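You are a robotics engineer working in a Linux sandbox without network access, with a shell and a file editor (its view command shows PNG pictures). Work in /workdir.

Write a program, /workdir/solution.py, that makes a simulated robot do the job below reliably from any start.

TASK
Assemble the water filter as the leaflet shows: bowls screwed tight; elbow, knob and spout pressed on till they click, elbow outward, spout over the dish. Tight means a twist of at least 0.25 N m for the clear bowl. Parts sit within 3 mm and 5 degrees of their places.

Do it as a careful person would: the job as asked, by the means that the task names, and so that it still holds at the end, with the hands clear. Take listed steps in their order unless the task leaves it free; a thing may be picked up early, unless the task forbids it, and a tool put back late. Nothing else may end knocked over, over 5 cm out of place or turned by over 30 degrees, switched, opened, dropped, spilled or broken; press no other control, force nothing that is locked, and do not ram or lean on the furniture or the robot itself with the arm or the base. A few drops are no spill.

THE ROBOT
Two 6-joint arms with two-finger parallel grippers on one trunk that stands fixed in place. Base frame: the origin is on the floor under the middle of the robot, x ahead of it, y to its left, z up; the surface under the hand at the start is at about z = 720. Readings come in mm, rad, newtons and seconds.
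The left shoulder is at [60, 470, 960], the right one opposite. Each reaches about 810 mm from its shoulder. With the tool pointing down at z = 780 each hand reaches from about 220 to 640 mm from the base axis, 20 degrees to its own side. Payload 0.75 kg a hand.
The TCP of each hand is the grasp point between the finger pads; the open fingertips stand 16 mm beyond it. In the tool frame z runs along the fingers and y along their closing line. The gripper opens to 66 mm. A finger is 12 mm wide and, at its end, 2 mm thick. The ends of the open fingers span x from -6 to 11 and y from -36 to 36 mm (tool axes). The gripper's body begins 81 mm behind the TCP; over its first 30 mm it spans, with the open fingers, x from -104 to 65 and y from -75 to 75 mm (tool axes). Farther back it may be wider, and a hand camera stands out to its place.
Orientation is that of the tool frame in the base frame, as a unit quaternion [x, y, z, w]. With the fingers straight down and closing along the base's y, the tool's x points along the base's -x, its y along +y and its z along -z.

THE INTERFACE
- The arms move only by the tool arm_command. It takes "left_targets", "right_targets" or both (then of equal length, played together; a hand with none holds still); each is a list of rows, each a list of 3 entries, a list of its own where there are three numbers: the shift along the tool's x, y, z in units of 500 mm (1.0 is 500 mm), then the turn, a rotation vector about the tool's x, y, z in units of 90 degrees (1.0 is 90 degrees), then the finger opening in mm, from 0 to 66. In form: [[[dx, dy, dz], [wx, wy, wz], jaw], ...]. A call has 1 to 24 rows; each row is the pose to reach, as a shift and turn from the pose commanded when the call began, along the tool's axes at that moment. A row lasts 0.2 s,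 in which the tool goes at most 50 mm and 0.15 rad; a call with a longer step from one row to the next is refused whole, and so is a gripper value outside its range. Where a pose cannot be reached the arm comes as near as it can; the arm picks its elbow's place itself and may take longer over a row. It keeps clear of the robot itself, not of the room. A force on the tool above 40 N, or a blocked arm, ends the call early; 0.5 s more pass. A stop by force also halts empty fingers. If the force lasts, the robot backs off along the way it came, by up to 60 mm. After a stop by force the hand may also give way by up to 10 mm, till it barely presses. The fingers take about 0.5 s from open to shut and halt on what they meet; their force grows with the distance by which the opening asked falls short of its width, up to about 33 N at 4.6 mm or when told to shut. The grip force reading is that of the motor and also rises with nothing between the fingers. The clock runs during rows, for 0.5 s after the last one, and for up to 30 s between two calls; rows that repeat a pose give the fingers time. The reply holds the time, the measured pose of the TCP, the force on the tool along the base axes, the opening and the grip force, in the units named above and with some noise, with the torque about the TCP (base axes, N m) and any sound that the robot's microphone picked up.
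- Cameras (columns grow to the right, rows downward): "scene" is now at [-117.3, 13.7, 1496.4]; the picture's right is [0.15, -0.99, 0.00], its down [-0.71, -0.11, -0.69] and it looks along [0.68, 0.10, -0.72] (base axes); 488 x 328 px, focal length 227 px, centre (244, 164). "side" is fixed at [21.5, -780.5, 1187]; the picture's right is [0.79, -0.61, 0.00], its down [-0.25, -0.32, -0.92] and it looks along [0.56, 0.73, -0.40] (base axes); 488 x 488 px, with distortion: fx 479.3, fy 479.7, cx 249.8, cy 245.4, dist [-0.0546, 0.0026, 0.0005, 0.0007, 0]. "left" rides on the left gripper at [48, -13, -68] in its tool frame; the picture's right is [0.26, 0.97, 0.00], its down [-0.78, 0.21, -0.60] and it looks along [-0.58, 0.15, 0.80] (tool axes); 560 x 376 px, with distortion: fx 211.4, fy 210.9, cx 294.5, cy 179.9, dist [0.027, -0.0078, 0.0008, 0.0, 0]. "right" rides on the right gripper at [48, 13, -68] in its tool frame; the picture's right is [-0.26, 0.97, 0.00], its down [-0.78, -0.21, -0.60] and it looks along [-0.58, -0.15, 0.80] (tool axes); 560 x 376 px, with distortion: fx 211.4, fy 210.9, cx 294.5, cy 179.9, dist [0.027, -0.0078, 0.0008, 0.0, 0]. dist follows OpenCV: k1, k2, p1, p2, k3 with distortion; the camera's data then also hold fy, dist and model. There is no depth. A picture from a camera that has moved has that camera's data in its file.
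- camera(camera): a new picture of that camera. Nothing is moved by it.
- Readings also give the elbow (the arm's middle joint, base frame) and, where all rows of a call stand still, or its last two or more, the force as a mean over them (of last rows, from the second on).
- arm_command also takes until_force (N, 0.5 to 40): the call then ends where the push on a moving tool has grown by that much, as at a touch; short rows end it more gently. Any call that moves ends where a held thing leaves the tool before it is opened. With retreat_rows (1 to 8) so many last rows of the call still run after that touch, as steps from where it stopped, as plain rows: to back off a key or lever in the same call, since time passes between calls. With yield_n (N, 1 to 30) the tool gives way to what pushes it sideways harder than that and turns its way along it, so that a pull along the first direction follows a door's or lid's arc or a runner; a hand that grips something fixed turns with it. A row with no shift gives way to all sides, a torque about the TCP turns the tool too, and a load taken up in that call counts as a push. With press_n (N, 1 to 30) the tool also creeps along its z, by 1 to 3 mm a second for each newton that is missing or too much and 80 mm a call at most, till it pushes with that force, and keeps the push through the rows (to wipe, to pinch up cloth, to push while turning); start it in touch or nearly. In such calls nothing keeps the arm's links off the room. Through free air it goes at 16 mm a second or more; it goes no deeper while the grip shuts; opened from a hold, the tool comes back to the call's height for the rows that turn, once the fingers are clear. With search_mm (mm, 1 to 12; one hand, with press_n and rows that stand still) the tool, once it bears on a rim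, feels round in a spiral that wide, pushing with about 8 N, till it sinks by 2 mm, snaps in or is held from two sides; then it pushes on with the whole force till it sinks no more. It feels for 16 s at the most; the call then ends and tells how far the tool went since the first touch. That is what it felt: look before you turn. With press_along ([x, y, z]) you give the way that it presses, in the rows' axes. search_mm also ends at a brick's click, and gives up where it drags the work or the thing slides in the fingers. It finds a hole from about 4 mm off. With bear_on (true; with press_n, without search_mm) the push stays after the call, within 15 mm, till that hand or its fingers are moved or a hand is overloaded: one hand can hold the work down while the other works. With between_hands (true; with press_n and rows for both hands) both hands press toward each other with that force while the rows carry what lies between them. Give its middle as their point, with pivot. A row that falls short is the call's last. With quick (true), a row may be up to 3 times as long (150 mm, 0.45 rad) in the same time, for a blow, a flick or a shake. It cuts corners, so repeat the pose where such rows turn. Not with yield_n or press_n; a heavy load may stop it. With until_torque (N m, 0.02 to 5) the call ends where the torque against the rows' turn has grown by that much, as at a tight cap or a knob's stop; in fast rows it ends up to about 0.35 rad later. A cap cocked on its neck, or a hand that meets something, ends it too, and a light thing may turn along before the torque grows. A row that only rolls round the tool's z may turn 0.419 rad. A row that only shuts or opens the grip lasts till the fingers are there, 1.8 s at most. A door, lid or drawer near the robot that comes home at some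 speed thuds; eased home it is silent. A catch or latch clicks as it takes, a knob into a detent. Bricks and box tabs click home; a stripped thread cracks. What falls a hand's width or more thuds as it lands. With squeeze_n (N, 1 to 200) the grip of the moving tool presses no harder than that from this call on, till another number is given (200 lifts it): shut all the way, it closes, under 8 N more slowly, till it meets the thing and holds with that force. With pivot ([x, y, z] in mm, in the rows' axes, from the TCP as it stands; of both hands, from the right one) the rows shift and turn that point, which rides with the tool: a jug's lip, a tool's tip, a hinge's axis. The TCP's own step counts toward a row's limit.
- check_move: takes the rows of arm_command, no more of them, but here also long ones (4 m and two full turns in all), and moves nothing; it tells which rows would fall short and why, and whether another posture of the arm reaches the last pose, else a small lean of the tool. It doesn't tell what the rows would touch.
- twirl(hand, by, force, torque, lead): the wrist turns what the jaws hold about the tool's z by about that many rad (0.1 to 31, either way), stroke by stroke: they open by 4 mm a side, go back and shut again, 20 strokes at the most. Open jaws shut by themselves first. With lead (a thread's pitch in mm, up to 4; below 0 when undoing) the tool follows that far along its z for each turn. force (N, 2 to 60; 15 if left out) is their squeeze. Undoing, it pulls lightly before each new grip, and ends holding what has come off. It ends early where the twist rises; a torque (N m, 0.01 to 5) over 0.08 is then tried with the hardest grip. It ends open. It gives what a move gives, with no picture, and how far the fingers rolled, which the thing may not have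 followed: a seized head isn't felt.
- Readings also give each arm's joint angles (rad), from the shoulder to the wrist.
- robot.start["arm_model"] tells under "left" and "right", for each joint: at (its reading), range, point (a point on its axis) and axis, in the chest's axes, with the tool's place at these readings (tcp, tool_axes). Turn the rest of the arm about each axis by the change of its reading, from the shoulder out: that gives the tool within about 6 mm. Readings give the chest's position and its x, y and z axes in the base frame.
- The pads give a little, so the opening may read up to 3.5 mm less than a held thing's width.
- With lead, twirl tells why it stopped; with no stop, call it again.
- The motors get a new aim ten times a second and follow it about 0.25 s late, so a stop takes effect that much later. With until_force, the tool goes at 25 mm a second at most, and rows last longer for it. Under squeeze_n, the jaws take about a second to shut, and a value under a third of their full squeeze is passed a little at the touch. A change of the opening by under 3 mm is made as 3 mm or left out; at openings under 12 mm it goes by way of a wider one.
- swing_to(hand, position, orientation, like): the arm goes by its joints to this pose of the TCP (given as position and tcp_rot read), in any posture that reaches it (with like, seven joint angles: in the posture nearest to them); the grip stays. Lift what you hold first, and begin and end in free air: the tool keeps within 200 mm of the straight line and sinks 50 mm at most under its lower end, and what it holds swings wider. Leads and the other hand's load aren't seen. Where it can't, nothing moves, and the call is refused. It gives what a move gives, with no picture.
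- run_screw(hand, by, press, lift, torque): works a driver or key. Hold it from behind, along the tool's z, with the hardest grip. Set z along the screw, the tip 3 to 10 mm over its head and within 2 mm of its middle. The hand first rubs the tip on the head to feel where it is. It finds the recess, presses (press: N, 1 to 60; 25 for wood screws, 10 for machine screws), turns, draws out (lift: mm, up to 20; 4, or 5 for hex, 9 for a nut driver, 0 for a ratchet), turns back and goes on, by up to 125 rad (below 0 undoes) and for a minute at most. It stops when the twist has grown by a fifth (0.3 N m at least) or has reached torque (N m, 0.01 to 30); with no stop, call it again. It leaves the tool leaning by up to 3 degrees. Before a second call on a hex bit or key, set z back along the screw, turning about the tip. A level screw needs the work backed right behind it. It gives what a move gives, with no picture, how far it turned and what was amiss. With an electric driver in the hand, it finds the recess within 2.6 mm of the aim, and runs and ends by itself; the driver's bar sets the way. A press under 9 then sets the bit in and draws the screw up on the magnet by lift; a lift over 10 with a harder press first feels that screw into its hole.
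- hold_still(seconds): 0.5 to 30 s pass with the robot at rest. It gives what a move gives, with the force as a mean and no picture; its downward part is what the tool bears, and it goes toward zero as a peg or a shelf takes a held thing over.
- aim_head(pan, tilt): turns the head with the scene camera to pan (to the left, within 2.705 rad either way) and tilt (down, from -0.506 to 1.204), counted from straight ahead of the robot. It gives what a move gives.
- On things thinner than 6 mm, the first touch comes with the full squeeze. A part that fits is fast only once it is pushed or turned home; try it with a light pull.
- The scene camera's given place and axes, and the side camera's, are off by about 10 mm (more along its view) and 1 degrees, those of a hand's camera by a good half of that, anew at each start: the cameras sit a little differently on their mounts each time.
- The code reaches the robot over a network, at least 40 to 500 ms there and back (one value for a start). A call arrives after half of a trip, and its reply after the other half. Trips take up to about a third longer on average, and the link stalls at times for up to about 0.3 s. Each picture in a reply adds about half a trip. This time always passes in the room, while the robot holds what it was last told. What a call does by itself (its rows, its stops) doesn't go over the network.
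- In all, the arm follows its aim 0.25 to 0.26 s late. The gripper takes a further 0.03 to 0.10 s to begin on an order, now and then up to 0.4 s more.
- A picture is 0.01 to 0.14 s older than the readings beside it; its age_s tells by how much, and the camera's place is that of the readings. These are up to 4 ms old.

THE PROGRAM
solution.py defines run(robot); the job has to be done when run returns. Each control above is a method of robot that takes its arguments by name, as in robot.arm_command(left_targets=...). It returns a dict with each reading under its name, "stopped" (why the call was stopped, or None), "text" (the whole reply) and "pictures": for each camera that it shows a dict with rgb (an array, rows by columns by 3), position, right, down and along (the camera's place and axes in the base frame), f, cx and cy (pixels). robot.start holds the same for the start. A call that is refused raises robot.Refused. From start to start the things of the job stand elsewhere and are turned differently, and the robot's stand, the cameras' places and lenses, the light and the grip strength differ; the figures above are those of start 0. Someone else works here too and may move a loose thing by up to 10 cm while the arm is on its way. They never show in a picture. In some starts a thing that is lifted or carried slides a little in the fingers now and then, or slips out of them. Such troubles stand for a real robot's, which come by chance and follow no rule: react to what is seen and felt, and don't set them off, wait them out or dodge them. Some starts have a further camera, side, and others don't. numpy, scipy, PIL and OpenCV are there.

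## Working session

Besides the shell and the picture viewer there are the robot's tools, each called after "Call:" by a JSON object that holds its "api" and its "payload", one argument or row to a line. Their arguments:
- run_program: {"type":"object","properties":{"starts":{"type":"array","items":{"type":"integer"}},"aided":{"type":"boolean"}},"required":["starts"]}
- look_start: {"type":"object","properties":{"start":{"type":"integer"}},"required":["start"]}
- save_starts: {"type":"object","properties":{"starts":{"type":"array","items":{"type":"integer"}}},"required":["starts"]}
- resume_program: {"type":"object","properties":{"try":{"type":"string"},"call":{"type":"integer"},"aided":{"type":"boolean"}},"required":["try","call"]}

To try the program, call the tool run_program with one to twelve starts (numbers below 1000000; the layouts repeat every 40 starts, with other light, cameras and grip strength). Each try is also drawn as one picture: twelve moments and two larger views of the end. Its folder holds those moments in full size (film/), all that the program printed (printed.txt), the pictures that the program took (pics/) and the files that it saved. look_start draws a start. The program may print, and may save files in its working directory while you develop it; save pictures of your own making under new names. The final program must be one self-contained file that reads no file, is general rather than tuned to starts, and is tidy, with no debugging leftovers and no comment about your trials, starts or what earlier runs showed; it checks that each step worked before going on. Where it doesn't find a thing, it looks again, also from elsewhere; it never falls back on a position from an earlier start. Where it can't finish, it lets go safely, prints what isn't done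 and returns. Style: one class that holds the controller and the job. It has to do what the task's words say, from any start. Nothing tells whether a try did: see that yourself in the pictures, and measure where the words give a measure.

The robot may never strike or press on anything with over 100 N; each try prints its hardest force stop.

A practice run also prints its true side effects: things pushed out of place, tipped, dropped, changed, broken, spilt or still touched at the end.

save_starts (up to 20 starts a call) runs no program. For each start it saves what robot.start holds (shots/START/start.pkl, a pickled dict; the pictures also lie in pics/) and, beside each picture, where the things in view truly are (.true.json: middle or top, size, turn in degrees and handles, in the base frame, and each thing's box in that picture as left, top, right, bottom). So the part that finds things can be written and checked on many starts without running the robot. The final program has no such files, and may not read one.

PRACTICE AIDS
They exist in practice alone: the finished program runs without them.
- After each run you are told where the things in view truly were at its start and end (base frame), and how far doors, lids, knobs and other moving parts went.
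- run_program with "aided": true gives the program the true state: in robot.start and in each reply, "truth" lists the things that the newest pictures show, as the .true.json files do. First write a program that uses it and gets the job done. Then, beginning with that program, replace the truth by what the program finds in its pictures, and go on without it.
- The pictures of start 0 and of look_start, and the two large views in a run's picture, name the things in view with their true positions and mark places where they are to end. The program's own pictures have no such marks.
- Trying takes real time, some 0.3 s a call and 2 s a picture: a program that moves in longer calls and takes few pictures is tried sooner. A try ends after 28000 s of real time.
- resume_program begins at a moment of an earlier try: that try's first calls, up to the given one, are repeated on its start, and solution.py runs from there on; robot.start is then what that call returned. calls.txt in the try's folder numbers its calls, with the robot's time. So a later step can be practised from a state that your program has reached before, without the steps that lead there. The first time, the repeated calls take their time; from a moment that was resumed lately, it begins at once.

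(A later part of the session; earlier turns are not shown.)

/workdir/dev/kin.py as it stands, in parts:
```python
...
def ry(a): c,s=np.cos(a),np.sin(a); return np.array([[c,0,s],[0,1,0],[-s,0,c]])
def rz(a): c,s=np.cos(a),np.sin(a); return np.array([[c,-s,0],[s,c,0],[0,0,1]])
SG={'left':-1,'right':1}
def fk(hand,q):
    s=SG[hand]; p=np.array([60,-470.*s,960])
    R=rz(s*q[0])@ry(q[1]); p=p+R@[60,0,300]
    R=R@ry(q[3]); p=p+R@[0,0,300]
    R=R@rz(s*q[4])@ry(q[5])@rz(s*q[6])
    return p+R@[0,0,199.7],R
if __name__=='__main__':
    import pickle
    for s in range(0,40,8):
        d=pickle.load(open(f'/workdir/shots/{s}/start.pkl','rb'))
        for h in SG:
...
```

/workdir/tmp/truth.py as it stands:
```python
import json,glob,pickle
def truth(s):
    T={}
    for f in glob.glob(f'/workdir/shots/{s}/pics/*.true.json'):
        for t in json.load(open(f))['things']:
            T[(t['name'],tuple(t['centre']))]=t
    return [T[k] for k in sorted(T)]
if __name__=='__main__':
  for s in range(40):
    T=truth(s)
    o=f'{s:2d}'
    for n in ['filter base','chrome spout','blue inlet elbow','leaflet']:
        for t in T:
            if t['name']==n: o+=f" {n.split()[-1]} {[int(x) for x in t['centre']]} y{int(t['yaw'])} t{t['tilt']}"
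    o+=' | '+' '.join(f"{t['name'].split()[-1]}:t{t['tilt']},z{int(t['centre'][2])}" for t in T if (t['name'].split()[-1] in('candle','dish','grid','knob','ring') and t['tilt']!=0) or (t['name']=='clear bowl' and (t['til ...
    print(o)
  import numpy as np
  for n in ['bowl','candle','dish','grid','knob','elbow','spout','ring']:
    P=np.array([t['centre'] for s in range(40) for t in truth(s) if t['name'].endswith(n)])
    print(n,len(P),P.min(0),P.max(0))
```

```bash
cd /workdir; cat >> dev/kin.py <<'E'
E
cat > dev/lib.py <<'E'
import numpy as np, pickle, time
from scipy.spatial.transform import Rotation as Rot
from kin import *
LO=np.array([-3.054,-1.815,0,0.035,-3.054,-1.8326,-3.054]); HI=np.array([3.054,1.2217,0,3.1067,3.054,2.199,3.054])
def unit(v): v=np.asarray(v,float); return v/np.linalg.norm(v)
def ik(hand,p,R):
    s=SG[hand]; w=np.asarray(p)-R[:,2]*199.7-[60,-470.*s,960]
    h=np.arctan2(w[1],w[0]); r=np.hypot(w[0],w[1]); d=np.hypot(r,w[2]); a=np.hypot(60,300); b=300
    if d>a+b: return []
    g=np.arccos((d*d-a*a-b*b)/(2*a*b)); q2=np.arctan2(r,w[2])-np.arctan2(b*np.sin(g),a+b*np.cos(g))-np.arctan2(60,300); q4=g+np.arctan2(60,300)
    M=(rz(h)@ry(q2+q4)).T@R; out=[]
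    for k in (1,-1):
        q6=k*np.arccos(np.clip(M[2,2],-1,1)); q5=np.arctan2(k*M[1,2],k*M[0,2]); q7=np.arctan2(k*M[2,1],-k*M[2,0])
        q=np.array([s*h,q2,0,q4,s*q5,q6,s*q7])
        if (q>=LO).all() and (q<=HI).all(): out.append(q)
    return out
def tool(az,tilt,roll=0):
    "tool z tilted by tilt from straight down toward azimuth az; roll 0 = camera on the near/under side"
    return rz(np.radians(az))@ry(np.pi-np.radians(tilt))@rz(np.radians(roll))
class Dev:
    def __init__(s,robot):
        s.r=robot; s.last=robot.start; s.log=[]; s.shots=[]; s.jaw={h:66 for h in SG}
        s.cmd={h:s.pose(h) for h in SG}
    def pose(s,h): return np.array(s.last[h+'_position'],float),Rot.from_quat(s.last[h+'_tcp_rot']).as_matrix()
    def q(s,h): return np.array(s.last[h+'_joint angles'])
    def rows(s,h,poses,jaw=None,**kw):
        if jaw is not None: s.jaw[h]=jaw
        for i in range(0,len(poses),24):
            p0,R0=s.cmd[h]; ch=poses[i:i+24]
            rows=[[(R0.T@(p-p0)/500).tolist(),(Rot.from_matrix(R0.T@R).as_rotvec()/(np.pi/2)).tolist(),s.jaw[h]] for p,R in ch]
            s.last=s.r.arm_command(**{h+'_targets':rows},**kw)
            s.cmd[h]=ch[-1]
            s.log.append(dict(hand=h,cmd=ch[-1],kw=kw,reply={k:v for k,v in s.last.items() if k!='pictures'}))
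            if s.last['stopped']:
                print('STOP',s.last['stopped']); s.cmd[h]=s.pose(h); break
        return s.last
    def goto(s,h,p,R=None,step=40,astep=0.13,hold=0,**kw):
        p0,R0=s.cmd[h]; p=np.asarray(p,float); R=R0 if R is None else R
        w=Rot.from_matrix(R0.T@R).as_rotvec(); n=max(1,int(np.ceil(max(np.linalg.norm(p-p0)/step,np.linalg.norm(w)/astep))))
        P=[(p0+(p-p0)*k/n,R0@Rot.from_rotvec(w*k/n).as_matrix()) for k in range(1,n+1)]+[(p,R)]*hold
        return s.rows(h,P,**kw)
    def jmove(s,h,p,R,**kw):
        q0=s.q(h); sol=ik(h,*s.cmd[h]); 
        if sol: q0=min(sol,key=lambda q:np.abs(q-q0).sum())
        sol=ik(h,p,R)
        if not sol: print('no ik',h,p); return None
        q1=min(sol,key=lambda q:np.abs(q-q0).sum()); n=1
        while True:
            P=[fk(h,q0+(q1-q0)*k/n) for k in range(n+1)]; P[0]=s.cmd[h]
            if all(np.linalg.norm(a[0]-b[0])<45 and Rot.from_matrix(a[1].T@b[1]).magnitude()<0.14 for a,b in zip(P,P[1:])): break
            n+=1
        return s.rows(h,P[1:],**kw)
    def snap(s,h,tag=''):
        r=s.r.camera(camera=h); d=dict(pic=r['pictures'][h],cam=h,tag=tag,truth=r.get('truth'),reply={k:v for k,v in s.last.items() if k!='pictures'},cmd=dict(s.cmd))
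        s.shots.append(d); return d
    def save(s): pickle.dump(dict(log=s.log,shots=s.shots,start=s.r.start),open('data.pkl','wb'))
    def err(s,h):
        p,R=s.pose(h); return np.round(p-s.cmd[h][0],1),np.round(np.degrees(Rot.from_matrix(R@s.cmd[h][1].T).as_rotvec()),2)
E
cat > solution.py <<'E'
import sys; sys.path.insert(0,'/workdir/dev')
from lib import *
def run(robot):
    D=Dev(robot)
    def view(h,p,az,tilt,roll=0):
        if D.jmove(h,np.array(p,float),tool(az,tilt,roll)) is None: return
        D.goto(h,*D.cmd[h],hold=1); print(h,p,az,tilt,roll,D.err(h),D.last[h+'_wrist_force']); D.snap(h)
    # start 2: base 425,-98; leaflet 689,-16
    D.jmove('right',np.array([330,-400,1000.]),tool(0,0))
    view('left',[520,90,1000],0,40)
    view('left',[590,90,990],0,45)
    view('left',[590,-10,990],-10,45)
    view('left',[560,90,900],0,40)
    view('left',[500,90,950],0,20)
    view('left',[420,90,900],0,0)
    view('left',[400,20,860],0,0)
    view('left',[330,20,830],0,10)
    view('left',[360,300,1000],0,0)
    view('right',[500,-130,950],0,20)
    view('right',[590,-110,990],0,45)
    view('right',[550,-110,900],0,40)
    view('right',[420,-130,900],0,0)
    view('right',[420,-130,840],0,0)
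    view('right',[420,-230,830],0,0)
    view('right',[330,-130,830],0,10)
    view('right',[330,-260,800],0,10)
    view('right',[430,-400,820],0,0)
    view('right',[560,-440,860],0,0)
    view('right',[570,-290,830],0,-5)
    D.save()
E
```

```text
(no output)
```

Call:
{"api": "run_program", "payload": {
  "starts": [2],
  "aided": true
}}

```text
start 2: the program ran to its end; ended at 54 s after 58 calls; force stops 0; side effects: none; picture: runs/005_start2/film.png
truly, at the start (base frame, mm): red seal ring middle [316.0, 31.0, 734.0], turned -93.0 degrees; sediment candle middle [530.0, -62.0, 767.0], turned -148.0 degrees; red seal ring middle [314.0, -60.0, 734.0], turned -90.0 degrees; carbon candle middle [303.0, 406.0, 767.0], turned -122.0 degrees; red seal ring middle [314.0, -147.0, 734.0], turned -90.0 degrees; ceramic candle middle [550.0, 84.0, 767.0], turned 8.0 degrees; drip dish middle [440.0, -420.0, 732.0], turned 25.0 degrees; drip grid middle [319.0, -253.0, 727.0], turned -66.0 degrees; clear bowl middle [437.0, 224.0, 748.0], turned -122.0 degrees; clear bowl middle [647.0, 314.0, 748.0], turned 17.0 degrees; clear bowl middle [406.0, 397.0, 748.0], turned -37.0 degrees; blue inlet elbow middle [588.0, -284.0, 729.0], turned 14.0 degrees; green knob middle [664.0, -325.0, 730.0], turned -92.0 degrees; chrome spout middle [585.0, -469.0, 730.0], turned -33.0 degrees; filter base middle [425.0, -98.0, 746.0], turned -90.0 degrees; leaflet middle [689.0, -16.0, 853.0], turned -89.0 degrees
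truly, at the end (base frame, mm): red seal ring middle [316.0, 31.0, 734.0], turned -93.0 degrees; sediment candle middle [530.0, -62.0, 767.0], turned -148.0 degrees; red seal ring middle [314.0, -60.0, 734.0], turned -90.0 degrees; carbon candle middle [303.0, 406.0, 767.0], turned -122.0 degrees; red seal ring middle [314.0, -147.0, 734.0], turned -90.0 degrees; ceramic candle middle [550.0, 84.0, 767.0], turned 8.0 degrees; drip dish middle [440.0, -420.0, 732.0], turned 25.0 degrees; drip grid middle [319.0, -253.0, 727.0], turned -66.0 degrees; clear bowl middle [437.0, 224.0, 748.0], turned -122.0 degrees; clear bowl middle [647.0, 314.0, 748.0], turned 17.0 degrees; clear bowl middle [406.0, 397.0, 748.0], turned -37.0 degrees; blue inlet elbow middle [588.0, -284.0, 729.0], turned 14.0 degrees; green knob middle [664.0, -325.0, 730.0], turned -92.0 degrees; chrome spout middle [585.0, -469.0, 730.0], turned -33.0 degrees; filter base middle [425.0, -98.0, 746.0], turned -90.0 degrees; leaflet middle [689.0, -16.0, 853.0], turned -89.0 degrees
left [520, 90, 1000] 0 40 0 (array([-2. ,  0.1, -0.9]), array([-0.03,  0.59, -0.25])) [-2.7, 2.5, -0.1]
left [590, 90, 990] 0 45 0 (array([-2.2,  0.9, -4.2]), array([-0.45,  1.06,  0.19])) [-4.9, 5.0, -0.6]
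no ik left [590. -10. 990.]
left [560, 90, 900] 0 40 0 (array([0.3, 1.5, 0.3]), array([-0.66,  0.38,  0.13])) [2.2, -1.5, 1.3]
left [500, 90, 950] 0 20 0 (array([ -0.1,   1.6, -17.1]), array([0.82, 1.47, 0.61])) [0.7, 0.3, -2.0]
left [420, 90, 900] 0 0 0 (array([ 1.7,  0.7, -7.6]), array([0.34, 0.69, 0.46])) [4.0, -3.2, -1.1]
left [400, 20, 860] 0 0 0 (array([-1.5, -2.2, -1.4]), array([ 0.  ,  0.34, -0.34])) [-5.0, 6.6, -0.5]
left [330, 20, 830] 0 10 0 (array([-0.2, -2.2, -9.6]), array([ 0.72,  0.48, -0.4 ])) [2.2, -5.0, -1.0]
left [360, 300, 1000] 0 0 0 (array([ 2.5, -5. , -0.3]), array([-0.46,  0.23, -0.11])) [3.6, -2.6, 0.0]
right [500, -130, 950] 0 20 0 (array([-1.5, -1.8,  1.4]), array([-0.13,  0.66,  0.09])) [-4.5, -3.1, -0.7]
right [590, -110, 990] 0 45 0 (array([ 0.3, -4.1, -1. ]), array([-0.12,  0.59, -0.3 ])) [-3.1, -3.7, -0.8]
right [550, -110, 900] 0 40 0 (array([ 0.4, -0.7,  3.6]), array([ 0.4 , -0.13, -0.1 ])) [-0.2, 0.6, 1.7]
right [420, -130, 900] 0 0 0 (array([-1.4,  2.5, -7. ]), array([-0.34,  0.34, -0.  ])) [2.6, 3.9, -1.2]
right [420, -130, 840] 0 0 0 (array([0.3, 4.4, 5.2]), array([ 0.57, -0.46,  0.  ])) [0.6, 1.1, 0.5]
right [420, -230, 830] 0 0 0 (array([-0.3,  2.9, -6.3]), array([-0.  ,  0.34, -0.23])) [2.7, 1.8, -1.1]
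right [330, -130, 830] 0 10 0 (array([ 0.2,  0.7, -4.1]), array([-0.35,  0.36,  0.08])) [2.5, 2.5, -1.9]
right [330, -260, 800] 0 10 0 (array([-1.5,  2.3, -1.1]), array([ 0.25,  0.13, -0.21])) [2.0, 2.4, -1.3]
right [430, -400, 820] 0 0 0 (array([-3.6,  2.5,  0.9]), array([ 0.69,  0.34, -0.34])) [-3.5, -0.1, 0.4]
right [560, -440, 860] 0 0 0 (array([-5.6,  3.9, -2.5]), array([ 0.92,  0.57, -0.34])) [-5.0, -0.3, 0.2]
right [570, -290, 830] 0 -5 0 (array([-4.6,  2.7, -1.7]), array([0.47, 0.5 , 0.32])) [-5.4, -2.0, 1.0]
```

```bash
cd /workdir; cat > dev/sheet.py <<'E'
import sys,pickle,numpy as np,cv2
def sheet(ims,out,cols=4,scale=1.0,rot=True,labels=None):
    T=[]
    for i,im in enumerate(ims):
        im=np.ascontiguousarray(im[::-1,::-1] if rot else im)
        if scale!=1: im=cv2.resize(im,None,fx=scale,fy=scale,interpolation=cv2.INTER_CUBIC if scale>1 else cv2.INTER_AREA)
        im=im.copy(); cv2.putText(im,str(i if labels is None else labels[i]),(3,16),0,0.5,(255,255,0),1); T.append(im)
    h=max(t.shape[0] for t in T); w=max(t.shape[1] for t in T); rows=(len(T)+cols-1)//cols
    W=np.zeros((rows*h,min(cols,len(T))*w,3),np.uint8)
    for i,t in enumerate(T): W[i//cols*h:i//cols*h+t.shape[0],i%cols*w:i%cols*w+t.shape[1]]=t
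    cv2.imwrite(out,W[...,::-1])
if __name__=='__main__':
    d=pickle.load(open(sys.argv[1]+'/data.pkl','rb'))['shots']
    idx=eval(sys.argv[2]) if len(sys.argv)>2 and sys.argv[2]!='all' else range(len(d))
    sheet([d[i]['pic']['rgb'] for i in idx],'/workdir/tmp/s.png',cols=int(sys.argv[4]) if len(sys.argv)>4 else 4,scale=float(sys.argv[3]) if len(sys.argv)>3 else 0.8,labels=list(idx))
E
python3 dev/sheet.py runs/005_start2 all 0.8; ls runs/005_start2 runs/005_start2/*/ | head -30; head -5 runs/005_start2/calls.txt
```

```text
runs/005_start2:
calls.txt
data.pkl
film
film.png
pics
printed.txt
solution.py

runs/005_start2/film/:
00_0s.png
01_5s.png
02_11s.png
03_17s.png
04_23s.png
05_29s.png
06_29s.png
07_34s.png
08_40s.png
09_46s.png
10_51s.png
11_54s.png

runs/005_start2/pics/:
000_left.json
000_left.png
000_right.json
000_right.png
000_scene.json
000_scene.png
1 2.0 s arm_command
2 4.1 s arm_command
3 5.1 s arm_command
4 5.3 s camera
5 6.4 s arm_command
```

View /workdir/tmp/s.png

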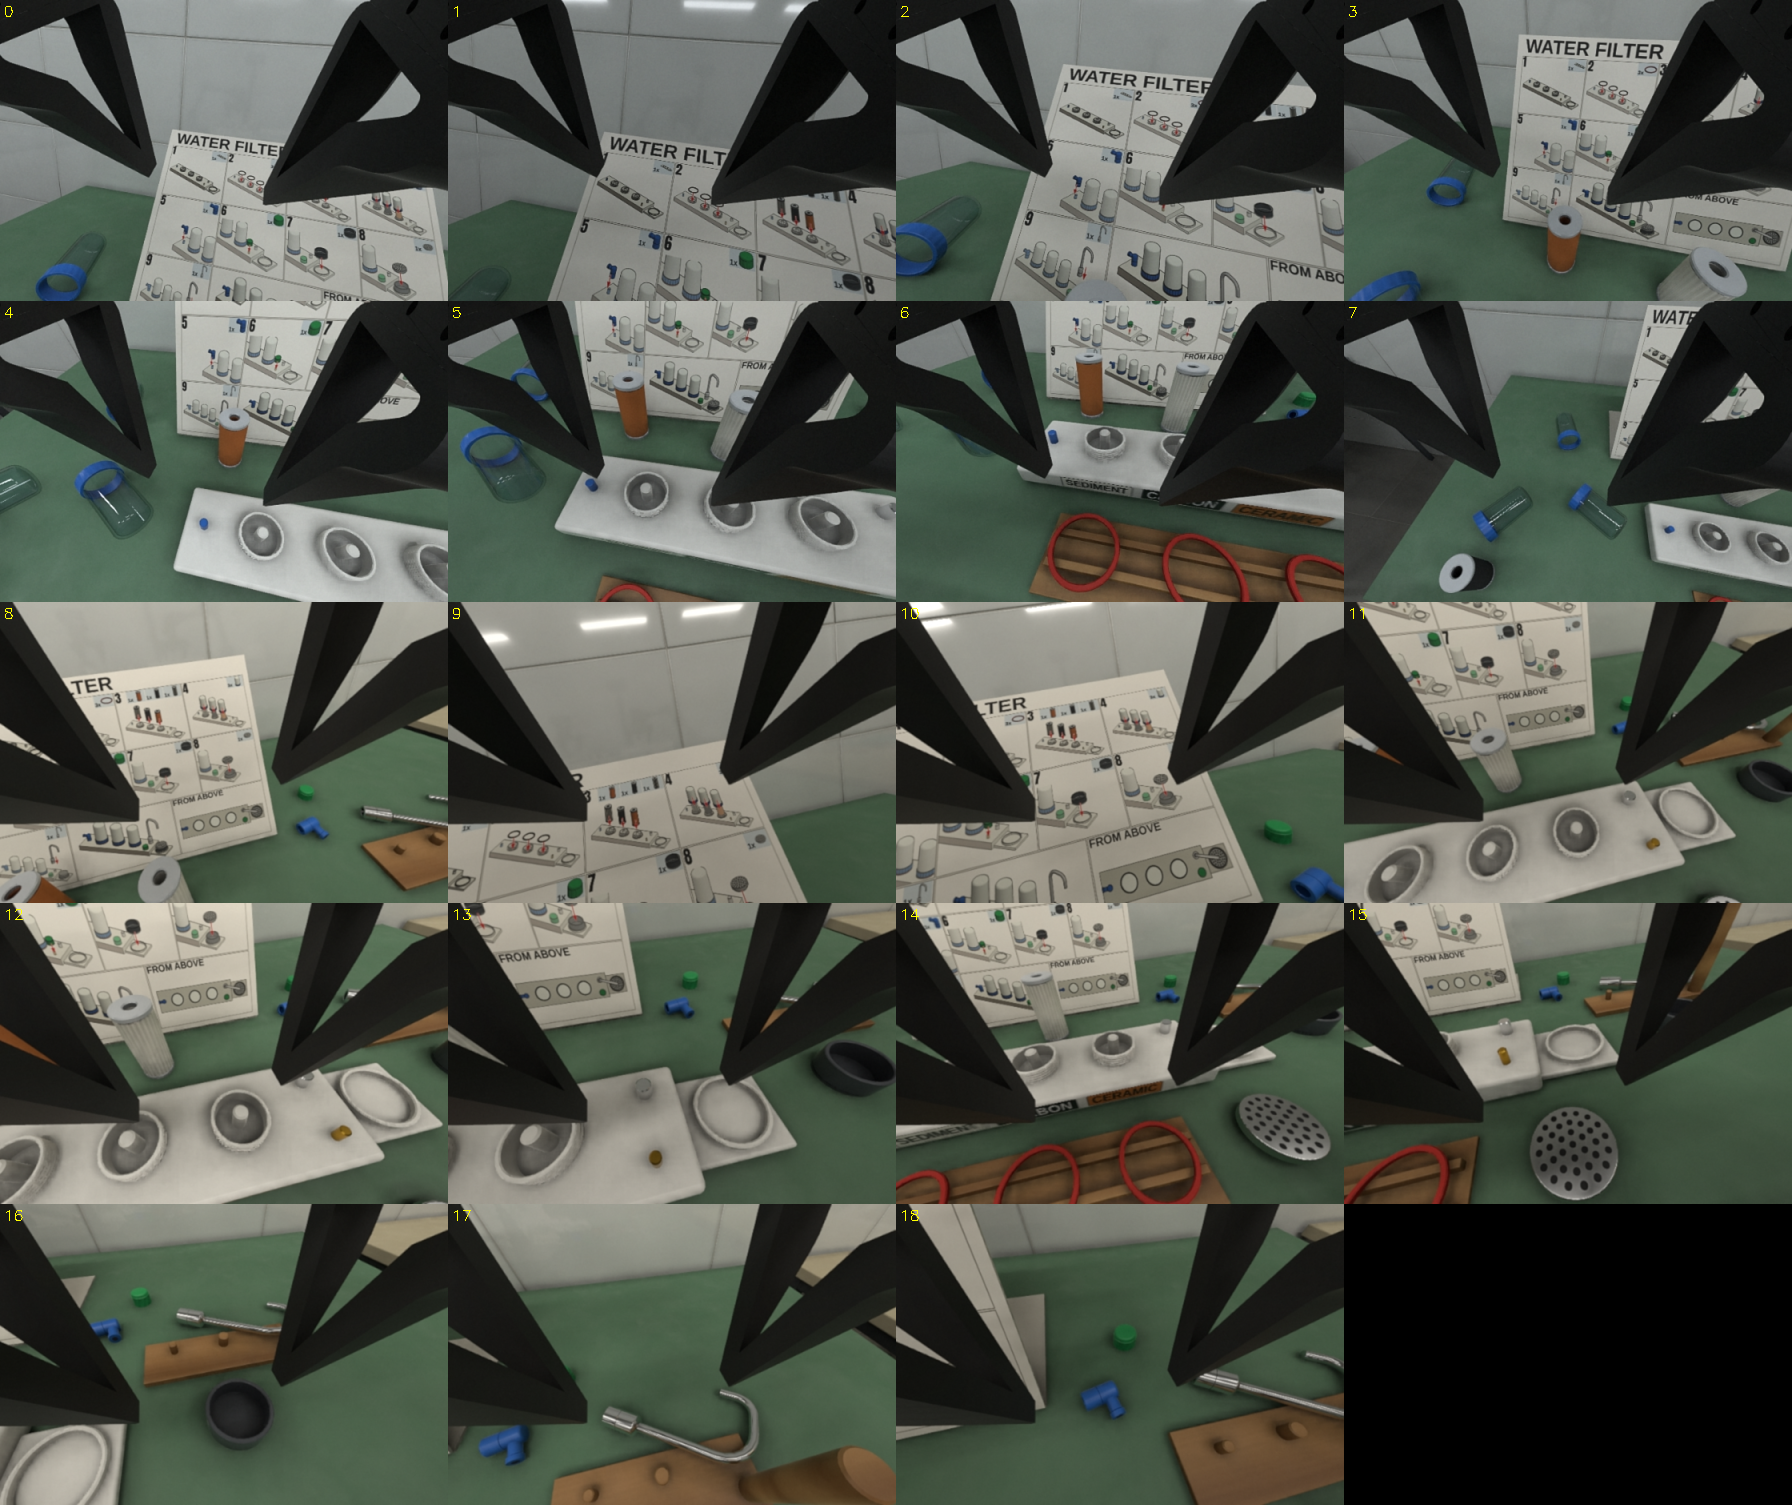

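```bash
cd /workdir; cat > tmp/z.py <<'E'
import sys; sys.path.insert(0,'dev')
from sheet import *
d=pickle.load(open('runs/005_start2/data.pkl','rb'))['shots']
def crop(i,x0,y0,w,h): return d[i]['pic']['rgb'][::-1,::-1][y0:y0+h,x0:x0+w]
sheet([crop(1,170,190,260,170),crop(9,20,200,260,170),crop(9,200,180,260,170),crop(2,120,180,260,190),crop(10,150,190,280,180),crop(13,20,190,280,180)],'tmp/s.png',cols=2,scale=3,rot=False)
E
python3 tmp/z.py
```

```text
(no output)
```

View /workdir/tmp/s.png

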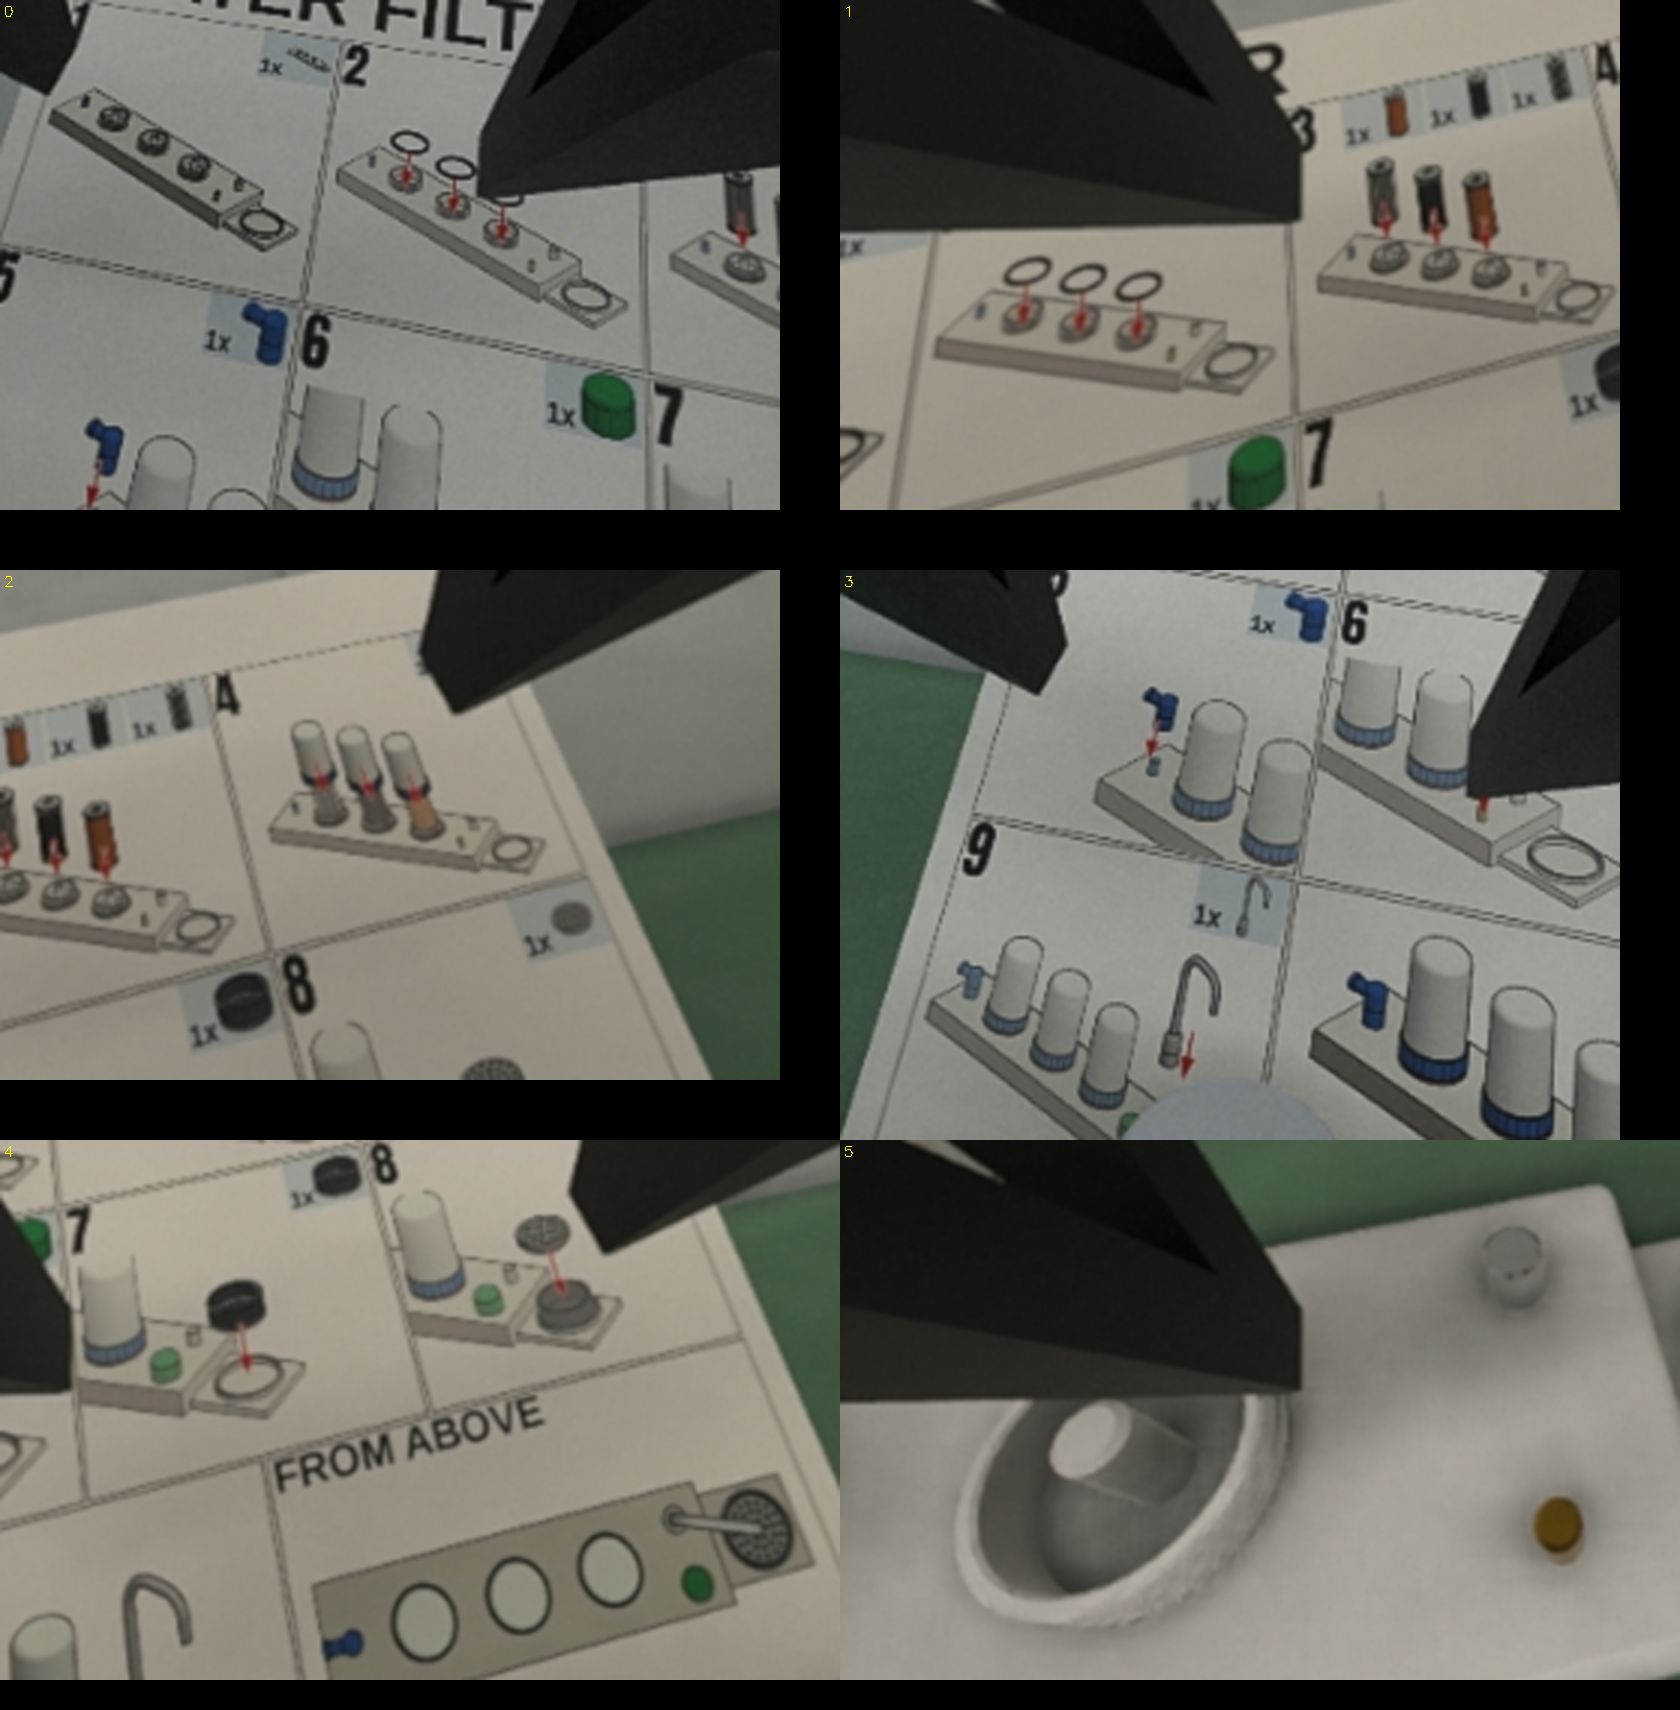

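```bash
cd /workdir
cat > tmp/z.py <<'E'
import sys; sys.path.insert(0,'dev')
from sheet import *
d=pickle.load(open('runs/005_start2/data.pkl','rb'))['shots']
def proj(c,P):
    Q=(P-c['position'])@np.array([c['right'],c['down'],c['along']]).T
    x,y=Q[...,0]/Q[...,2],Q[...,1]/Q[...,2]; r=x*x+y*y; k=c['dist']; g=1+k[0]*r+k[1]*r*r
    return np.stack([c['f']*(x*g+2*k[2]*x*y)+c['cx'],c['fy']*(y*g+k[2]*(r+2*y*y))+c['cy']],-1)
ims=[]
for i in (4,5,11,12):
    Y,X=np.meshgrid(np.arange(260,-260,-1/3),np.arange(80,-80,-1/3)); P=np.stack([X+425,Y-98,X*0+748],-1)
    uv=proj(d[i]['pic'],P).astype(np.float32); im=cv2.remap(d[i]['pic']['rgb'],uv[...,0],uv[...,1],cv2.INTER_CUBIC)
    for y in range(-250,260,50):
        cv2.line(im,((260-y)*3,0),((260-y)*3,480),(255,255,0),1); cv2.putText(im,str(y),((260-y)*3+2,470),0,0.5,(255,255,0),1)
    for x in (-50,0,50): cv2.line(im,(0,(80-x)*3),(1560,(80-x)*3),(255,255,0),1)
    ims.append(im)
sheet(ims,'tmp/s.png',cols=1,rot=False,scale=0.8)
E
python3 tmp/z.py
```

```text
(no output)
```

View /workdir/tmp/s.png

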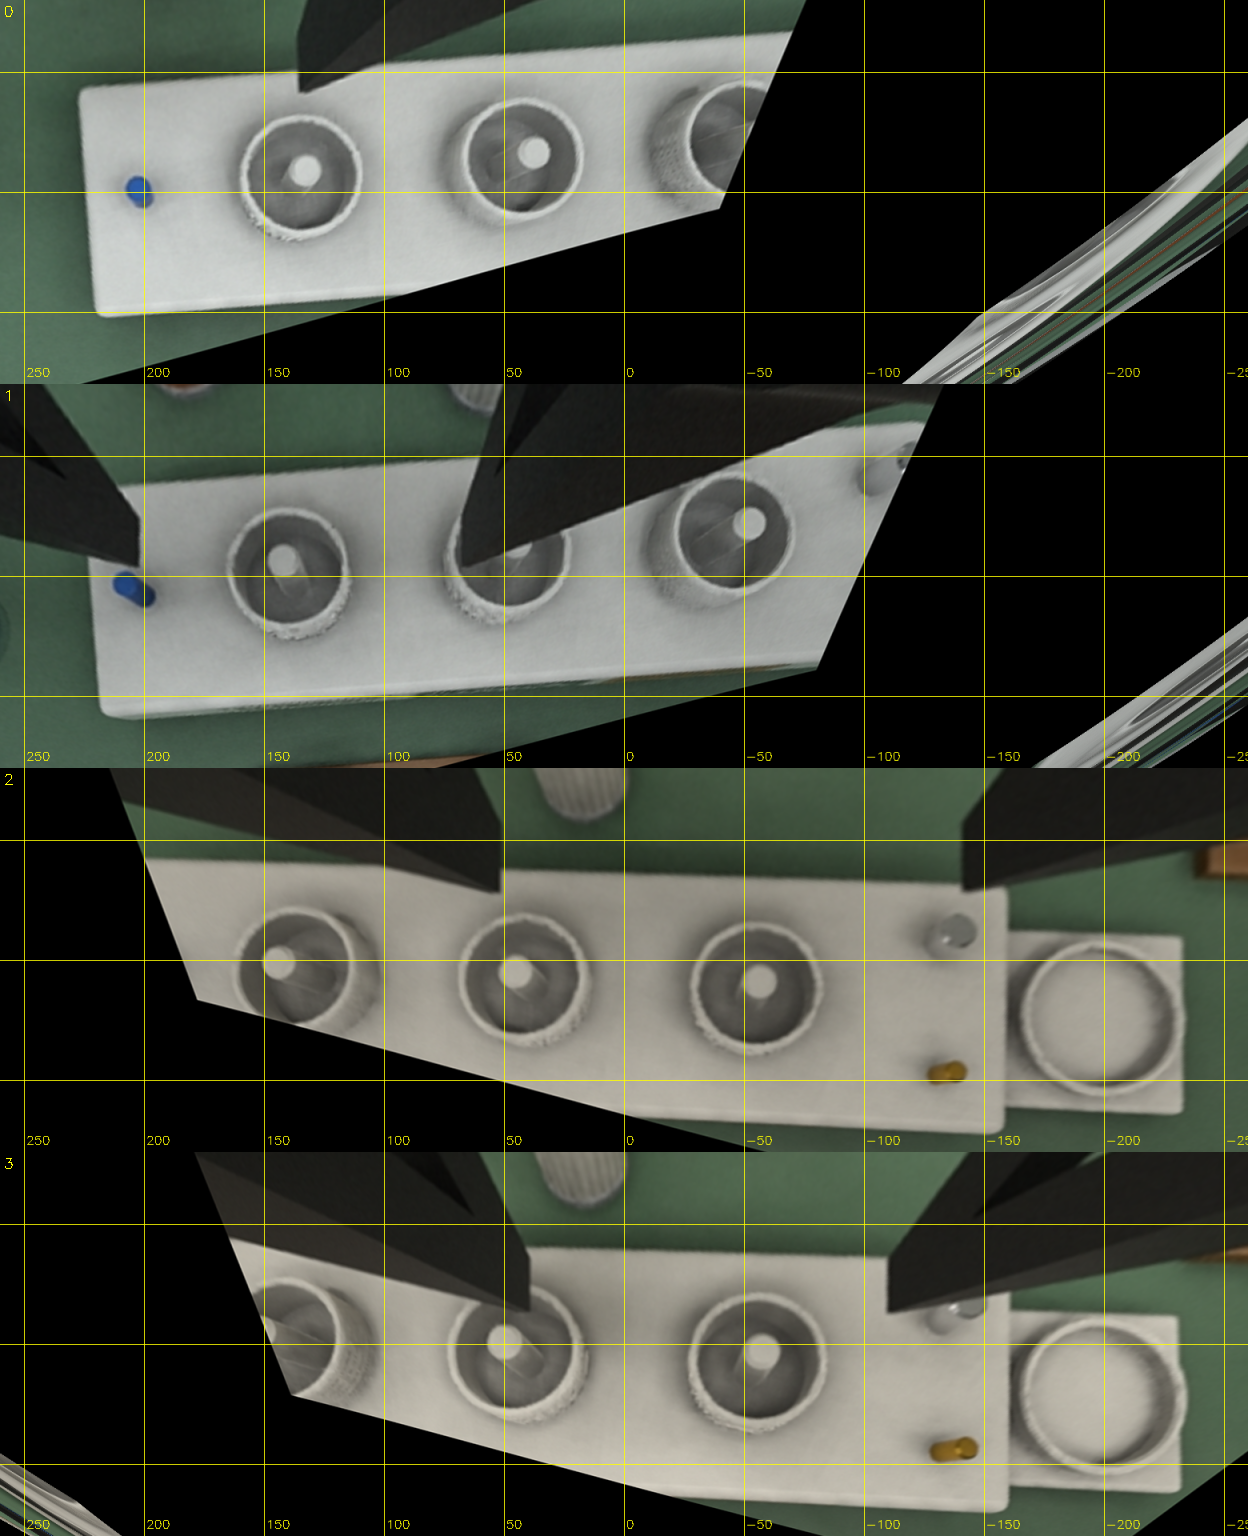

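```bash
cd /workdir; cat > solution.py <<'E'
import sys; sys.path.insert(0,'/workdir/dev')
from lib import *
CAM={'left':(np.array([48,-13,-68.]),np.array([-.577,.153,.802])),'right':(np.array([48,13,-68.]),np.array([-.577,-.153,.802]))}
def run(robot):
    D=Dev(robot); rng=np.random.default_rng(int(robot.start['left_position'][1]*10))
    B=np.array([t for t in robot.start['truth'] if t['name']=='filter base'][0]['centre'])
    for h,o in (('left','right'),('right','left')):
        D.jmove(o,np.array([250,-520.*SG[o],1050]),tool(0,0))
        cand=[]
        while len(cand)<36:
            p=np.array([rng.uniform(B[0]-170,B[0]+20),B[1]+rng.uniform(-260,260),rng.uniform(880,980)])
            az=rng.uniform(-180,180); tilt=rng.uniform(0,55); roll=rng.uniform(-180,180)
            R=tool(az,tilt,roll); sol=ik(h,p,R)
            if not sol: continue
            q=min(sol,key=lambda q:abs(q[4]))
            if abs(q[4])>1.5 or q[5]<0.3 or q[3]<0.45 or abs(q[6])>2.9: continue
            w=p-200*R[:,2]
            if w[0]>B[0]+40: continue
            c=p+R@CAM[h][0]; tgt=B+[0,np.clip(p[1]-B[1],-150,150),0]; v=R.T@unit(tgt-c)
            if v@unit(CAM[h][1]+[0.35,0,0.25])<0.88: continue
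            cand.append((q,p,R))
        q=D.q(h)
        while cand:
            i=min(range(len(cand)),key=lambda i:np.abs(cand[i][0]-q).max()); q1,p,R=cand.pop(i)
            if min(fk(h,q+(q1-q)*t)[0][2] for t in np.linspace(0,1,9))<870: continue
            q=q1; D.jmove(h,p,R); D.goto(h,*D.cmd[h],hold=1); D.snap(h)
    D.save()
E
```

```text
(no output)
```

Call:
{"api": "run_program", "payload": {
  "starts": [6,22,13],
  "aided": true
}}

```text
start 6: the program ran to its end; ended at 331 s after 221 calls; force stops 0; side effects: none; picture: runs/006_start6/film.png
truly, at the start (base frame, mm): red seal ring middle [313.0, 86.0, 734.0], turned -88.0 degrees; sediment candle middle [305.0, 180.0, 767.0], turned 35.0 degrees; red seal ring middle [314.0, -10.0, 734.0], turned -90.0 degrees; carbon candle middle [298.0, 343.0, 767.0], turned 97.0 degrees; red seal ring middle [314.0, -97.0, 734.0], turned -90.0 degrees; ceramic candle middle [560.0, 60.0, 767.0], turned 51.0 degrees; drip dish middle [685.0, -366.0, 732.0], turned 93.0 degrees; drip grid middle [298.0, -214.0, 727.0], turned -160.0 degrees; clear bowl middle [394.0, 267.0, 748.0], turned 76.0 degrees; clear bowl middle [516.0, 355.0, 748.0], turned 128.0 degrees; clear bowl middle [591.0, 219.0, 748.0], turned 80.0 degrees; blue inlet elbow middle [544.0, -44.0, 729.0], turned 159.0 degrees; green knob middle [509.0, -206.0, 730.0], turned -91.0 degrees; chrome spout middle [425.0, -384.0, 730.0], turned -7.0 degrees; filter base middle [425.0, -48.0, 746.0], turned -90.0 degrees
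truly, at the end (base frame, mm): red seal ring middle [313.0, 86.0, 734.0], turned -88.0 degrees; sediment candle middle [305.0, 180.0, 767.0], turned 35.0 degrees; red seal ring middle [314.0, -10.0, 734.0], turned -90.0 degrees; carbon candle middle [298.0, 343.0, 767.0], turned 97.0 degrees; red seal ring middle [314.0, -97.0, 734.0], turned -90.0 degrees; ceramic candle middle [560.0, 60.0, 767.0], turned 51.0 degrees; drip dish middle [685.0, -366.0, 732.0], turned 93.0 degrees; drip grid middle [298.0, -214.0, 727.0], turned -160.0 degrees; clear bowl middle [394.0, 267.0, 748.0], turned 76.0 degrees; clear bowl middle [516.0, 355.0, 748.0], turned 128.0 degrees; clear bowl middle [591.0, 219.0, 748.0], turned 80.0 degrees; blue inlet elbow middle [544.0, -44.0, 729.0], turned 159.0 degrees; green knob middle [509.0, -206.0, 730.0], turned -91.0 degrees; chrome spout middle [425.0, -384.0, 730.0], turned -7.0 degrees; filter base middle [425.0, -48.0, 746.0], turned -90.0 degrees; leaflet middle [717.0, -73.0, 853.0], turned -86.0 degrees

start 22: the program ran to its end; ended at 254 s after 218 calls; force stops 0; side effects: none; picture: runs/006_start22/film.png
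truly, at the start (base frame, mm): red seal ring middle [268.0, 182.0, 734.0], turned -89.0 degrees; sediment candle middle [536.0, 495.0, 767.0], turned 127.0 degrees; red seal ring middle [262.0, 94.0, 734.0], turned -89.0 degrees; carbon candle middle [313.0, 448.0, 767.0], turned -134.0 degrees; red seal ring middle [260.0, 0.0, 734.0], turned -89.0 degrees; ceramic candle middle [286.0, 336.0, 767.0], turned 158.0 degrees; drip dish middle [542.0, -244.0, 732.0], turned 164.0 degrees; drip grid middle [260.0, -131.0, 727.0], turned 141.0 degrees; clear bowl middle [553.0, 374.0, 748.0], turned 113.0 degrees; clear bowl middle [415.0, 497.0, 748.0], turned 172.0 degrees; clear bowl middle [394.0, 380.0, 748.0], turned -87.0 degrees; blue inlet elbow middle [378.0, -388.0, 729.0], turned -116.0 degrees; green knob middle [472.0, -66.0, 730.0], turned -116.0 degrees; chrome spout middle [266.0, -299.0, 730.0], turned 173.0 degrees; filter base middle [375.0, 52.0, 746.0], turned -90.0 degrees
truly, at the end (base frame, mm): red seal ring middle [268.0, 182.0, 734.0], turned -89.0 degrees; sediment candle middle [536.0, 495.0, 767.0], turned 127.0 degrees; red seal ring middle [262.0, 94.0, 734.0], turned -89.0 degrees; carbon candle middle [313.0, 448.0, 767.0], turned -134.0 degrees; red seal ring middle [260.0, 0.0, 734.0], turned -89.0 degrees; ceramic candle middle [286.0, 336.0, 767.0], turned 158.0 degrees; drip dish middle [542.0, -244.0, 732.0], turned 164.0 degrees; drip grid middle [260.0, -131.0, 727.0], turned 141.0 degrees; clear bowl middle [553.0, 374.0, 748.0], turned 113.0 degrees; clear bowl middle [415.0, 497.0, 748.0], turned 172.0 degrees; clear bowl middle [394.0, 380.0, 748.0], turned -87.0 degrees; blue inlet elbow middle [378.0, -388.0,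 729.0], turned -116.0 degrees; green knob middle [472.0, -66.0, 730.0], turned -116.0 degrees; chrome spout middle [266.0, -299.0, 730.0], turned 173.0 degrees; filter base middle [375.0, 52.0, 746.0], turned -90.0 degrees; leaflet middle [667.0, 72.0, 853.0], turned -100.0 degrees

start 13: the program ran to its end; ended at 221 s after 219 calls; force stops 0; side effects: none; picture: runs/006_start13/film.png
truly, at the start (base frame, mm): red seal ring middle [311.0, 122.0, 734.0], turned -87.0 degrees; sediment candle middle [506.0, 316.0, 767.0], turned 17.0 degrees; red seal ring middle [314.0, 40.0, 734.0], turned -90.0 degrees; carbon candle middle [332.0, 357.0, 767.0], turned -40.0 degrees; red seal ring middle [316.0, -36.0, 734.0], turned -92.0 degrees; ceramic candle middle [586.0, 304.0, 767.0], turned 84.0 degrees; drip dish middle [339.0, -411.0, 732.0], turned 97.0 degrees; drip grid middle [298.0, -246.0, 727.0], turned 164.0 degrees; clear bowl middle [317.0, 218.0, 748.0], turned -122.0 degrees; clear bowl middle [436.0, 454.0, 748.0], turned -47.0 degrees; clear bowl middle [533.0, 46.0, 748.0], turned -106.0 degrees; blue inlet elbow middle [480.0, -327.0, 729.0], turned -135.0 degrees; green knob middle [278.0, -167.0, 730.0], turned 160.0 degrees; chrome spout middle [653.0, -401.0, 730.0], turned -31.0 degrees; filter base middle [425.0, 2.0, 746.0], turned -90.0 degrees; leaflet middle [693.0, 10.0, 853.0], turned -89.0 degrees
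truly, at the end (base frame, mm): red seal ring middle [311.0, 122.0, 734.0], turned -87.0 degrees; sediment candle middle [506.0, 316.0, 767.0], turned 17.0 degrees; red seal ring middle [314.0, 40.0, 734.0], turned -90.0 degrees; carbon candle middle [332.0, 357.0, 767.0], turned -40.0 degrees; red seal ring middle [316.0, -36.0, 734.0], turned -92.0 degrees; ceramic candle middle [586.0, 304.0, 767.0], turned 84.0 degrees; drip dish middle [339.0, -411.0, 732.0], turned 97.0 degrees; drip grid middle [298.0, -246.0, 727.0], turned 164.0 degrees; clear bowl middle [317.0, 218.0, 748.0], turned -122.0 degrees; clear bowl middle [436.0, 454.0, 748.0], turned -47.0 degrees; clear bowl middle [533.0, 46.0, 748.0], turned -106.0 degrees; blue inlet elbow middle [480.0, -327.0, 729.0], turned -135.0 degrees; green knob middle [278.0, -167.0, 730.0], turned 160.0 degrees; chrome spout middle [653.0, -401.0, 730.0], turned -31.0 degrees; filter base middle [425.0, 2.0, 746.0], turned -90.0 degrees
```

```bash
ls -la --time-style=full-iso /workdir/runs/*/data.pkl /workdir/runs/*/solution.py
```

```text
-rw-r--r-- 1 agent agent      765 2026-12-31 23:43:50.740588752 +0000 /workdir/runs/004_start0/solution.py
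-rw-r--r-- 1 agent agent 14696740 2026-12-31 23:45:23.807835772 +0000 /workdir/runs/005_start2/data.pkl
-rw-r--r-- 1 agent agent     1158 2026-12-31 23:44:50.829541421 +0000 /workdir/runs/005_start2/solution.py
-rw-r--r-- 1 agent agent 48814350 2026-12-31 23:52:12.523850710 +0000 /workdir/runs/006_start13/data.pkl
-rw-r--r-- 1 agent agent     1495 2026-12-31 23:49:48.674675988 +0000 /workdir/runs/006_start13/solution.py
-rw-r--r-- 1 agent agent 48805468 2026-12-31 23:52:22.459851074 +0000 /workdir/runs/006_start22/data.pkl
-rw-r--r-- 1 agent agent     1495 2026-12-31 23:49:48.825894909 +0000 /workdir/runs/006_start22/solution.py
-rw-r--r-- 1 agent agent 48818201 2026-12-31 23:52:55.031852264 +0000 /workdir/runs/006_start6/data.pkl
-rw-r--r-- 1 agent agent     1495 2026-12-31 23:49:48.733198294 +0000 /workdir/runs/006_start6/solution.py
```

```bash
cd /workdir; cat > tmp/z.py <<'E'
import sys; sys.path.insert(0,'dev')
from sheet import *
ims=[]
for h in('left','right'):
    A=np.array([pickle.load(open(f'shots/{s}/start.pkl','rb'))['pictures'][h]['rgb'] for s in range(40)]).astype(np.float32)
    m=(A.max(-1)<50).mean(0); ims.append(np.repeat((255*(1-m))[...,None],3,2).astype(np.uint8))
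    d=pickle.load(open('runs/006_start6/data.pkl','rb'))['shots']
    A=np.array([x['pic']['rgb'] for x in d if x['cam']==h]).astype(np.float32).mean(0)
    ims.append((255*(A/255)**0.6).astype(np.uint8))
sheet(ims,'tmp/s.png',cols=2,rot=False,scale=1.6)
E
python3 tmp/z.py
```

```text
(no output)
```

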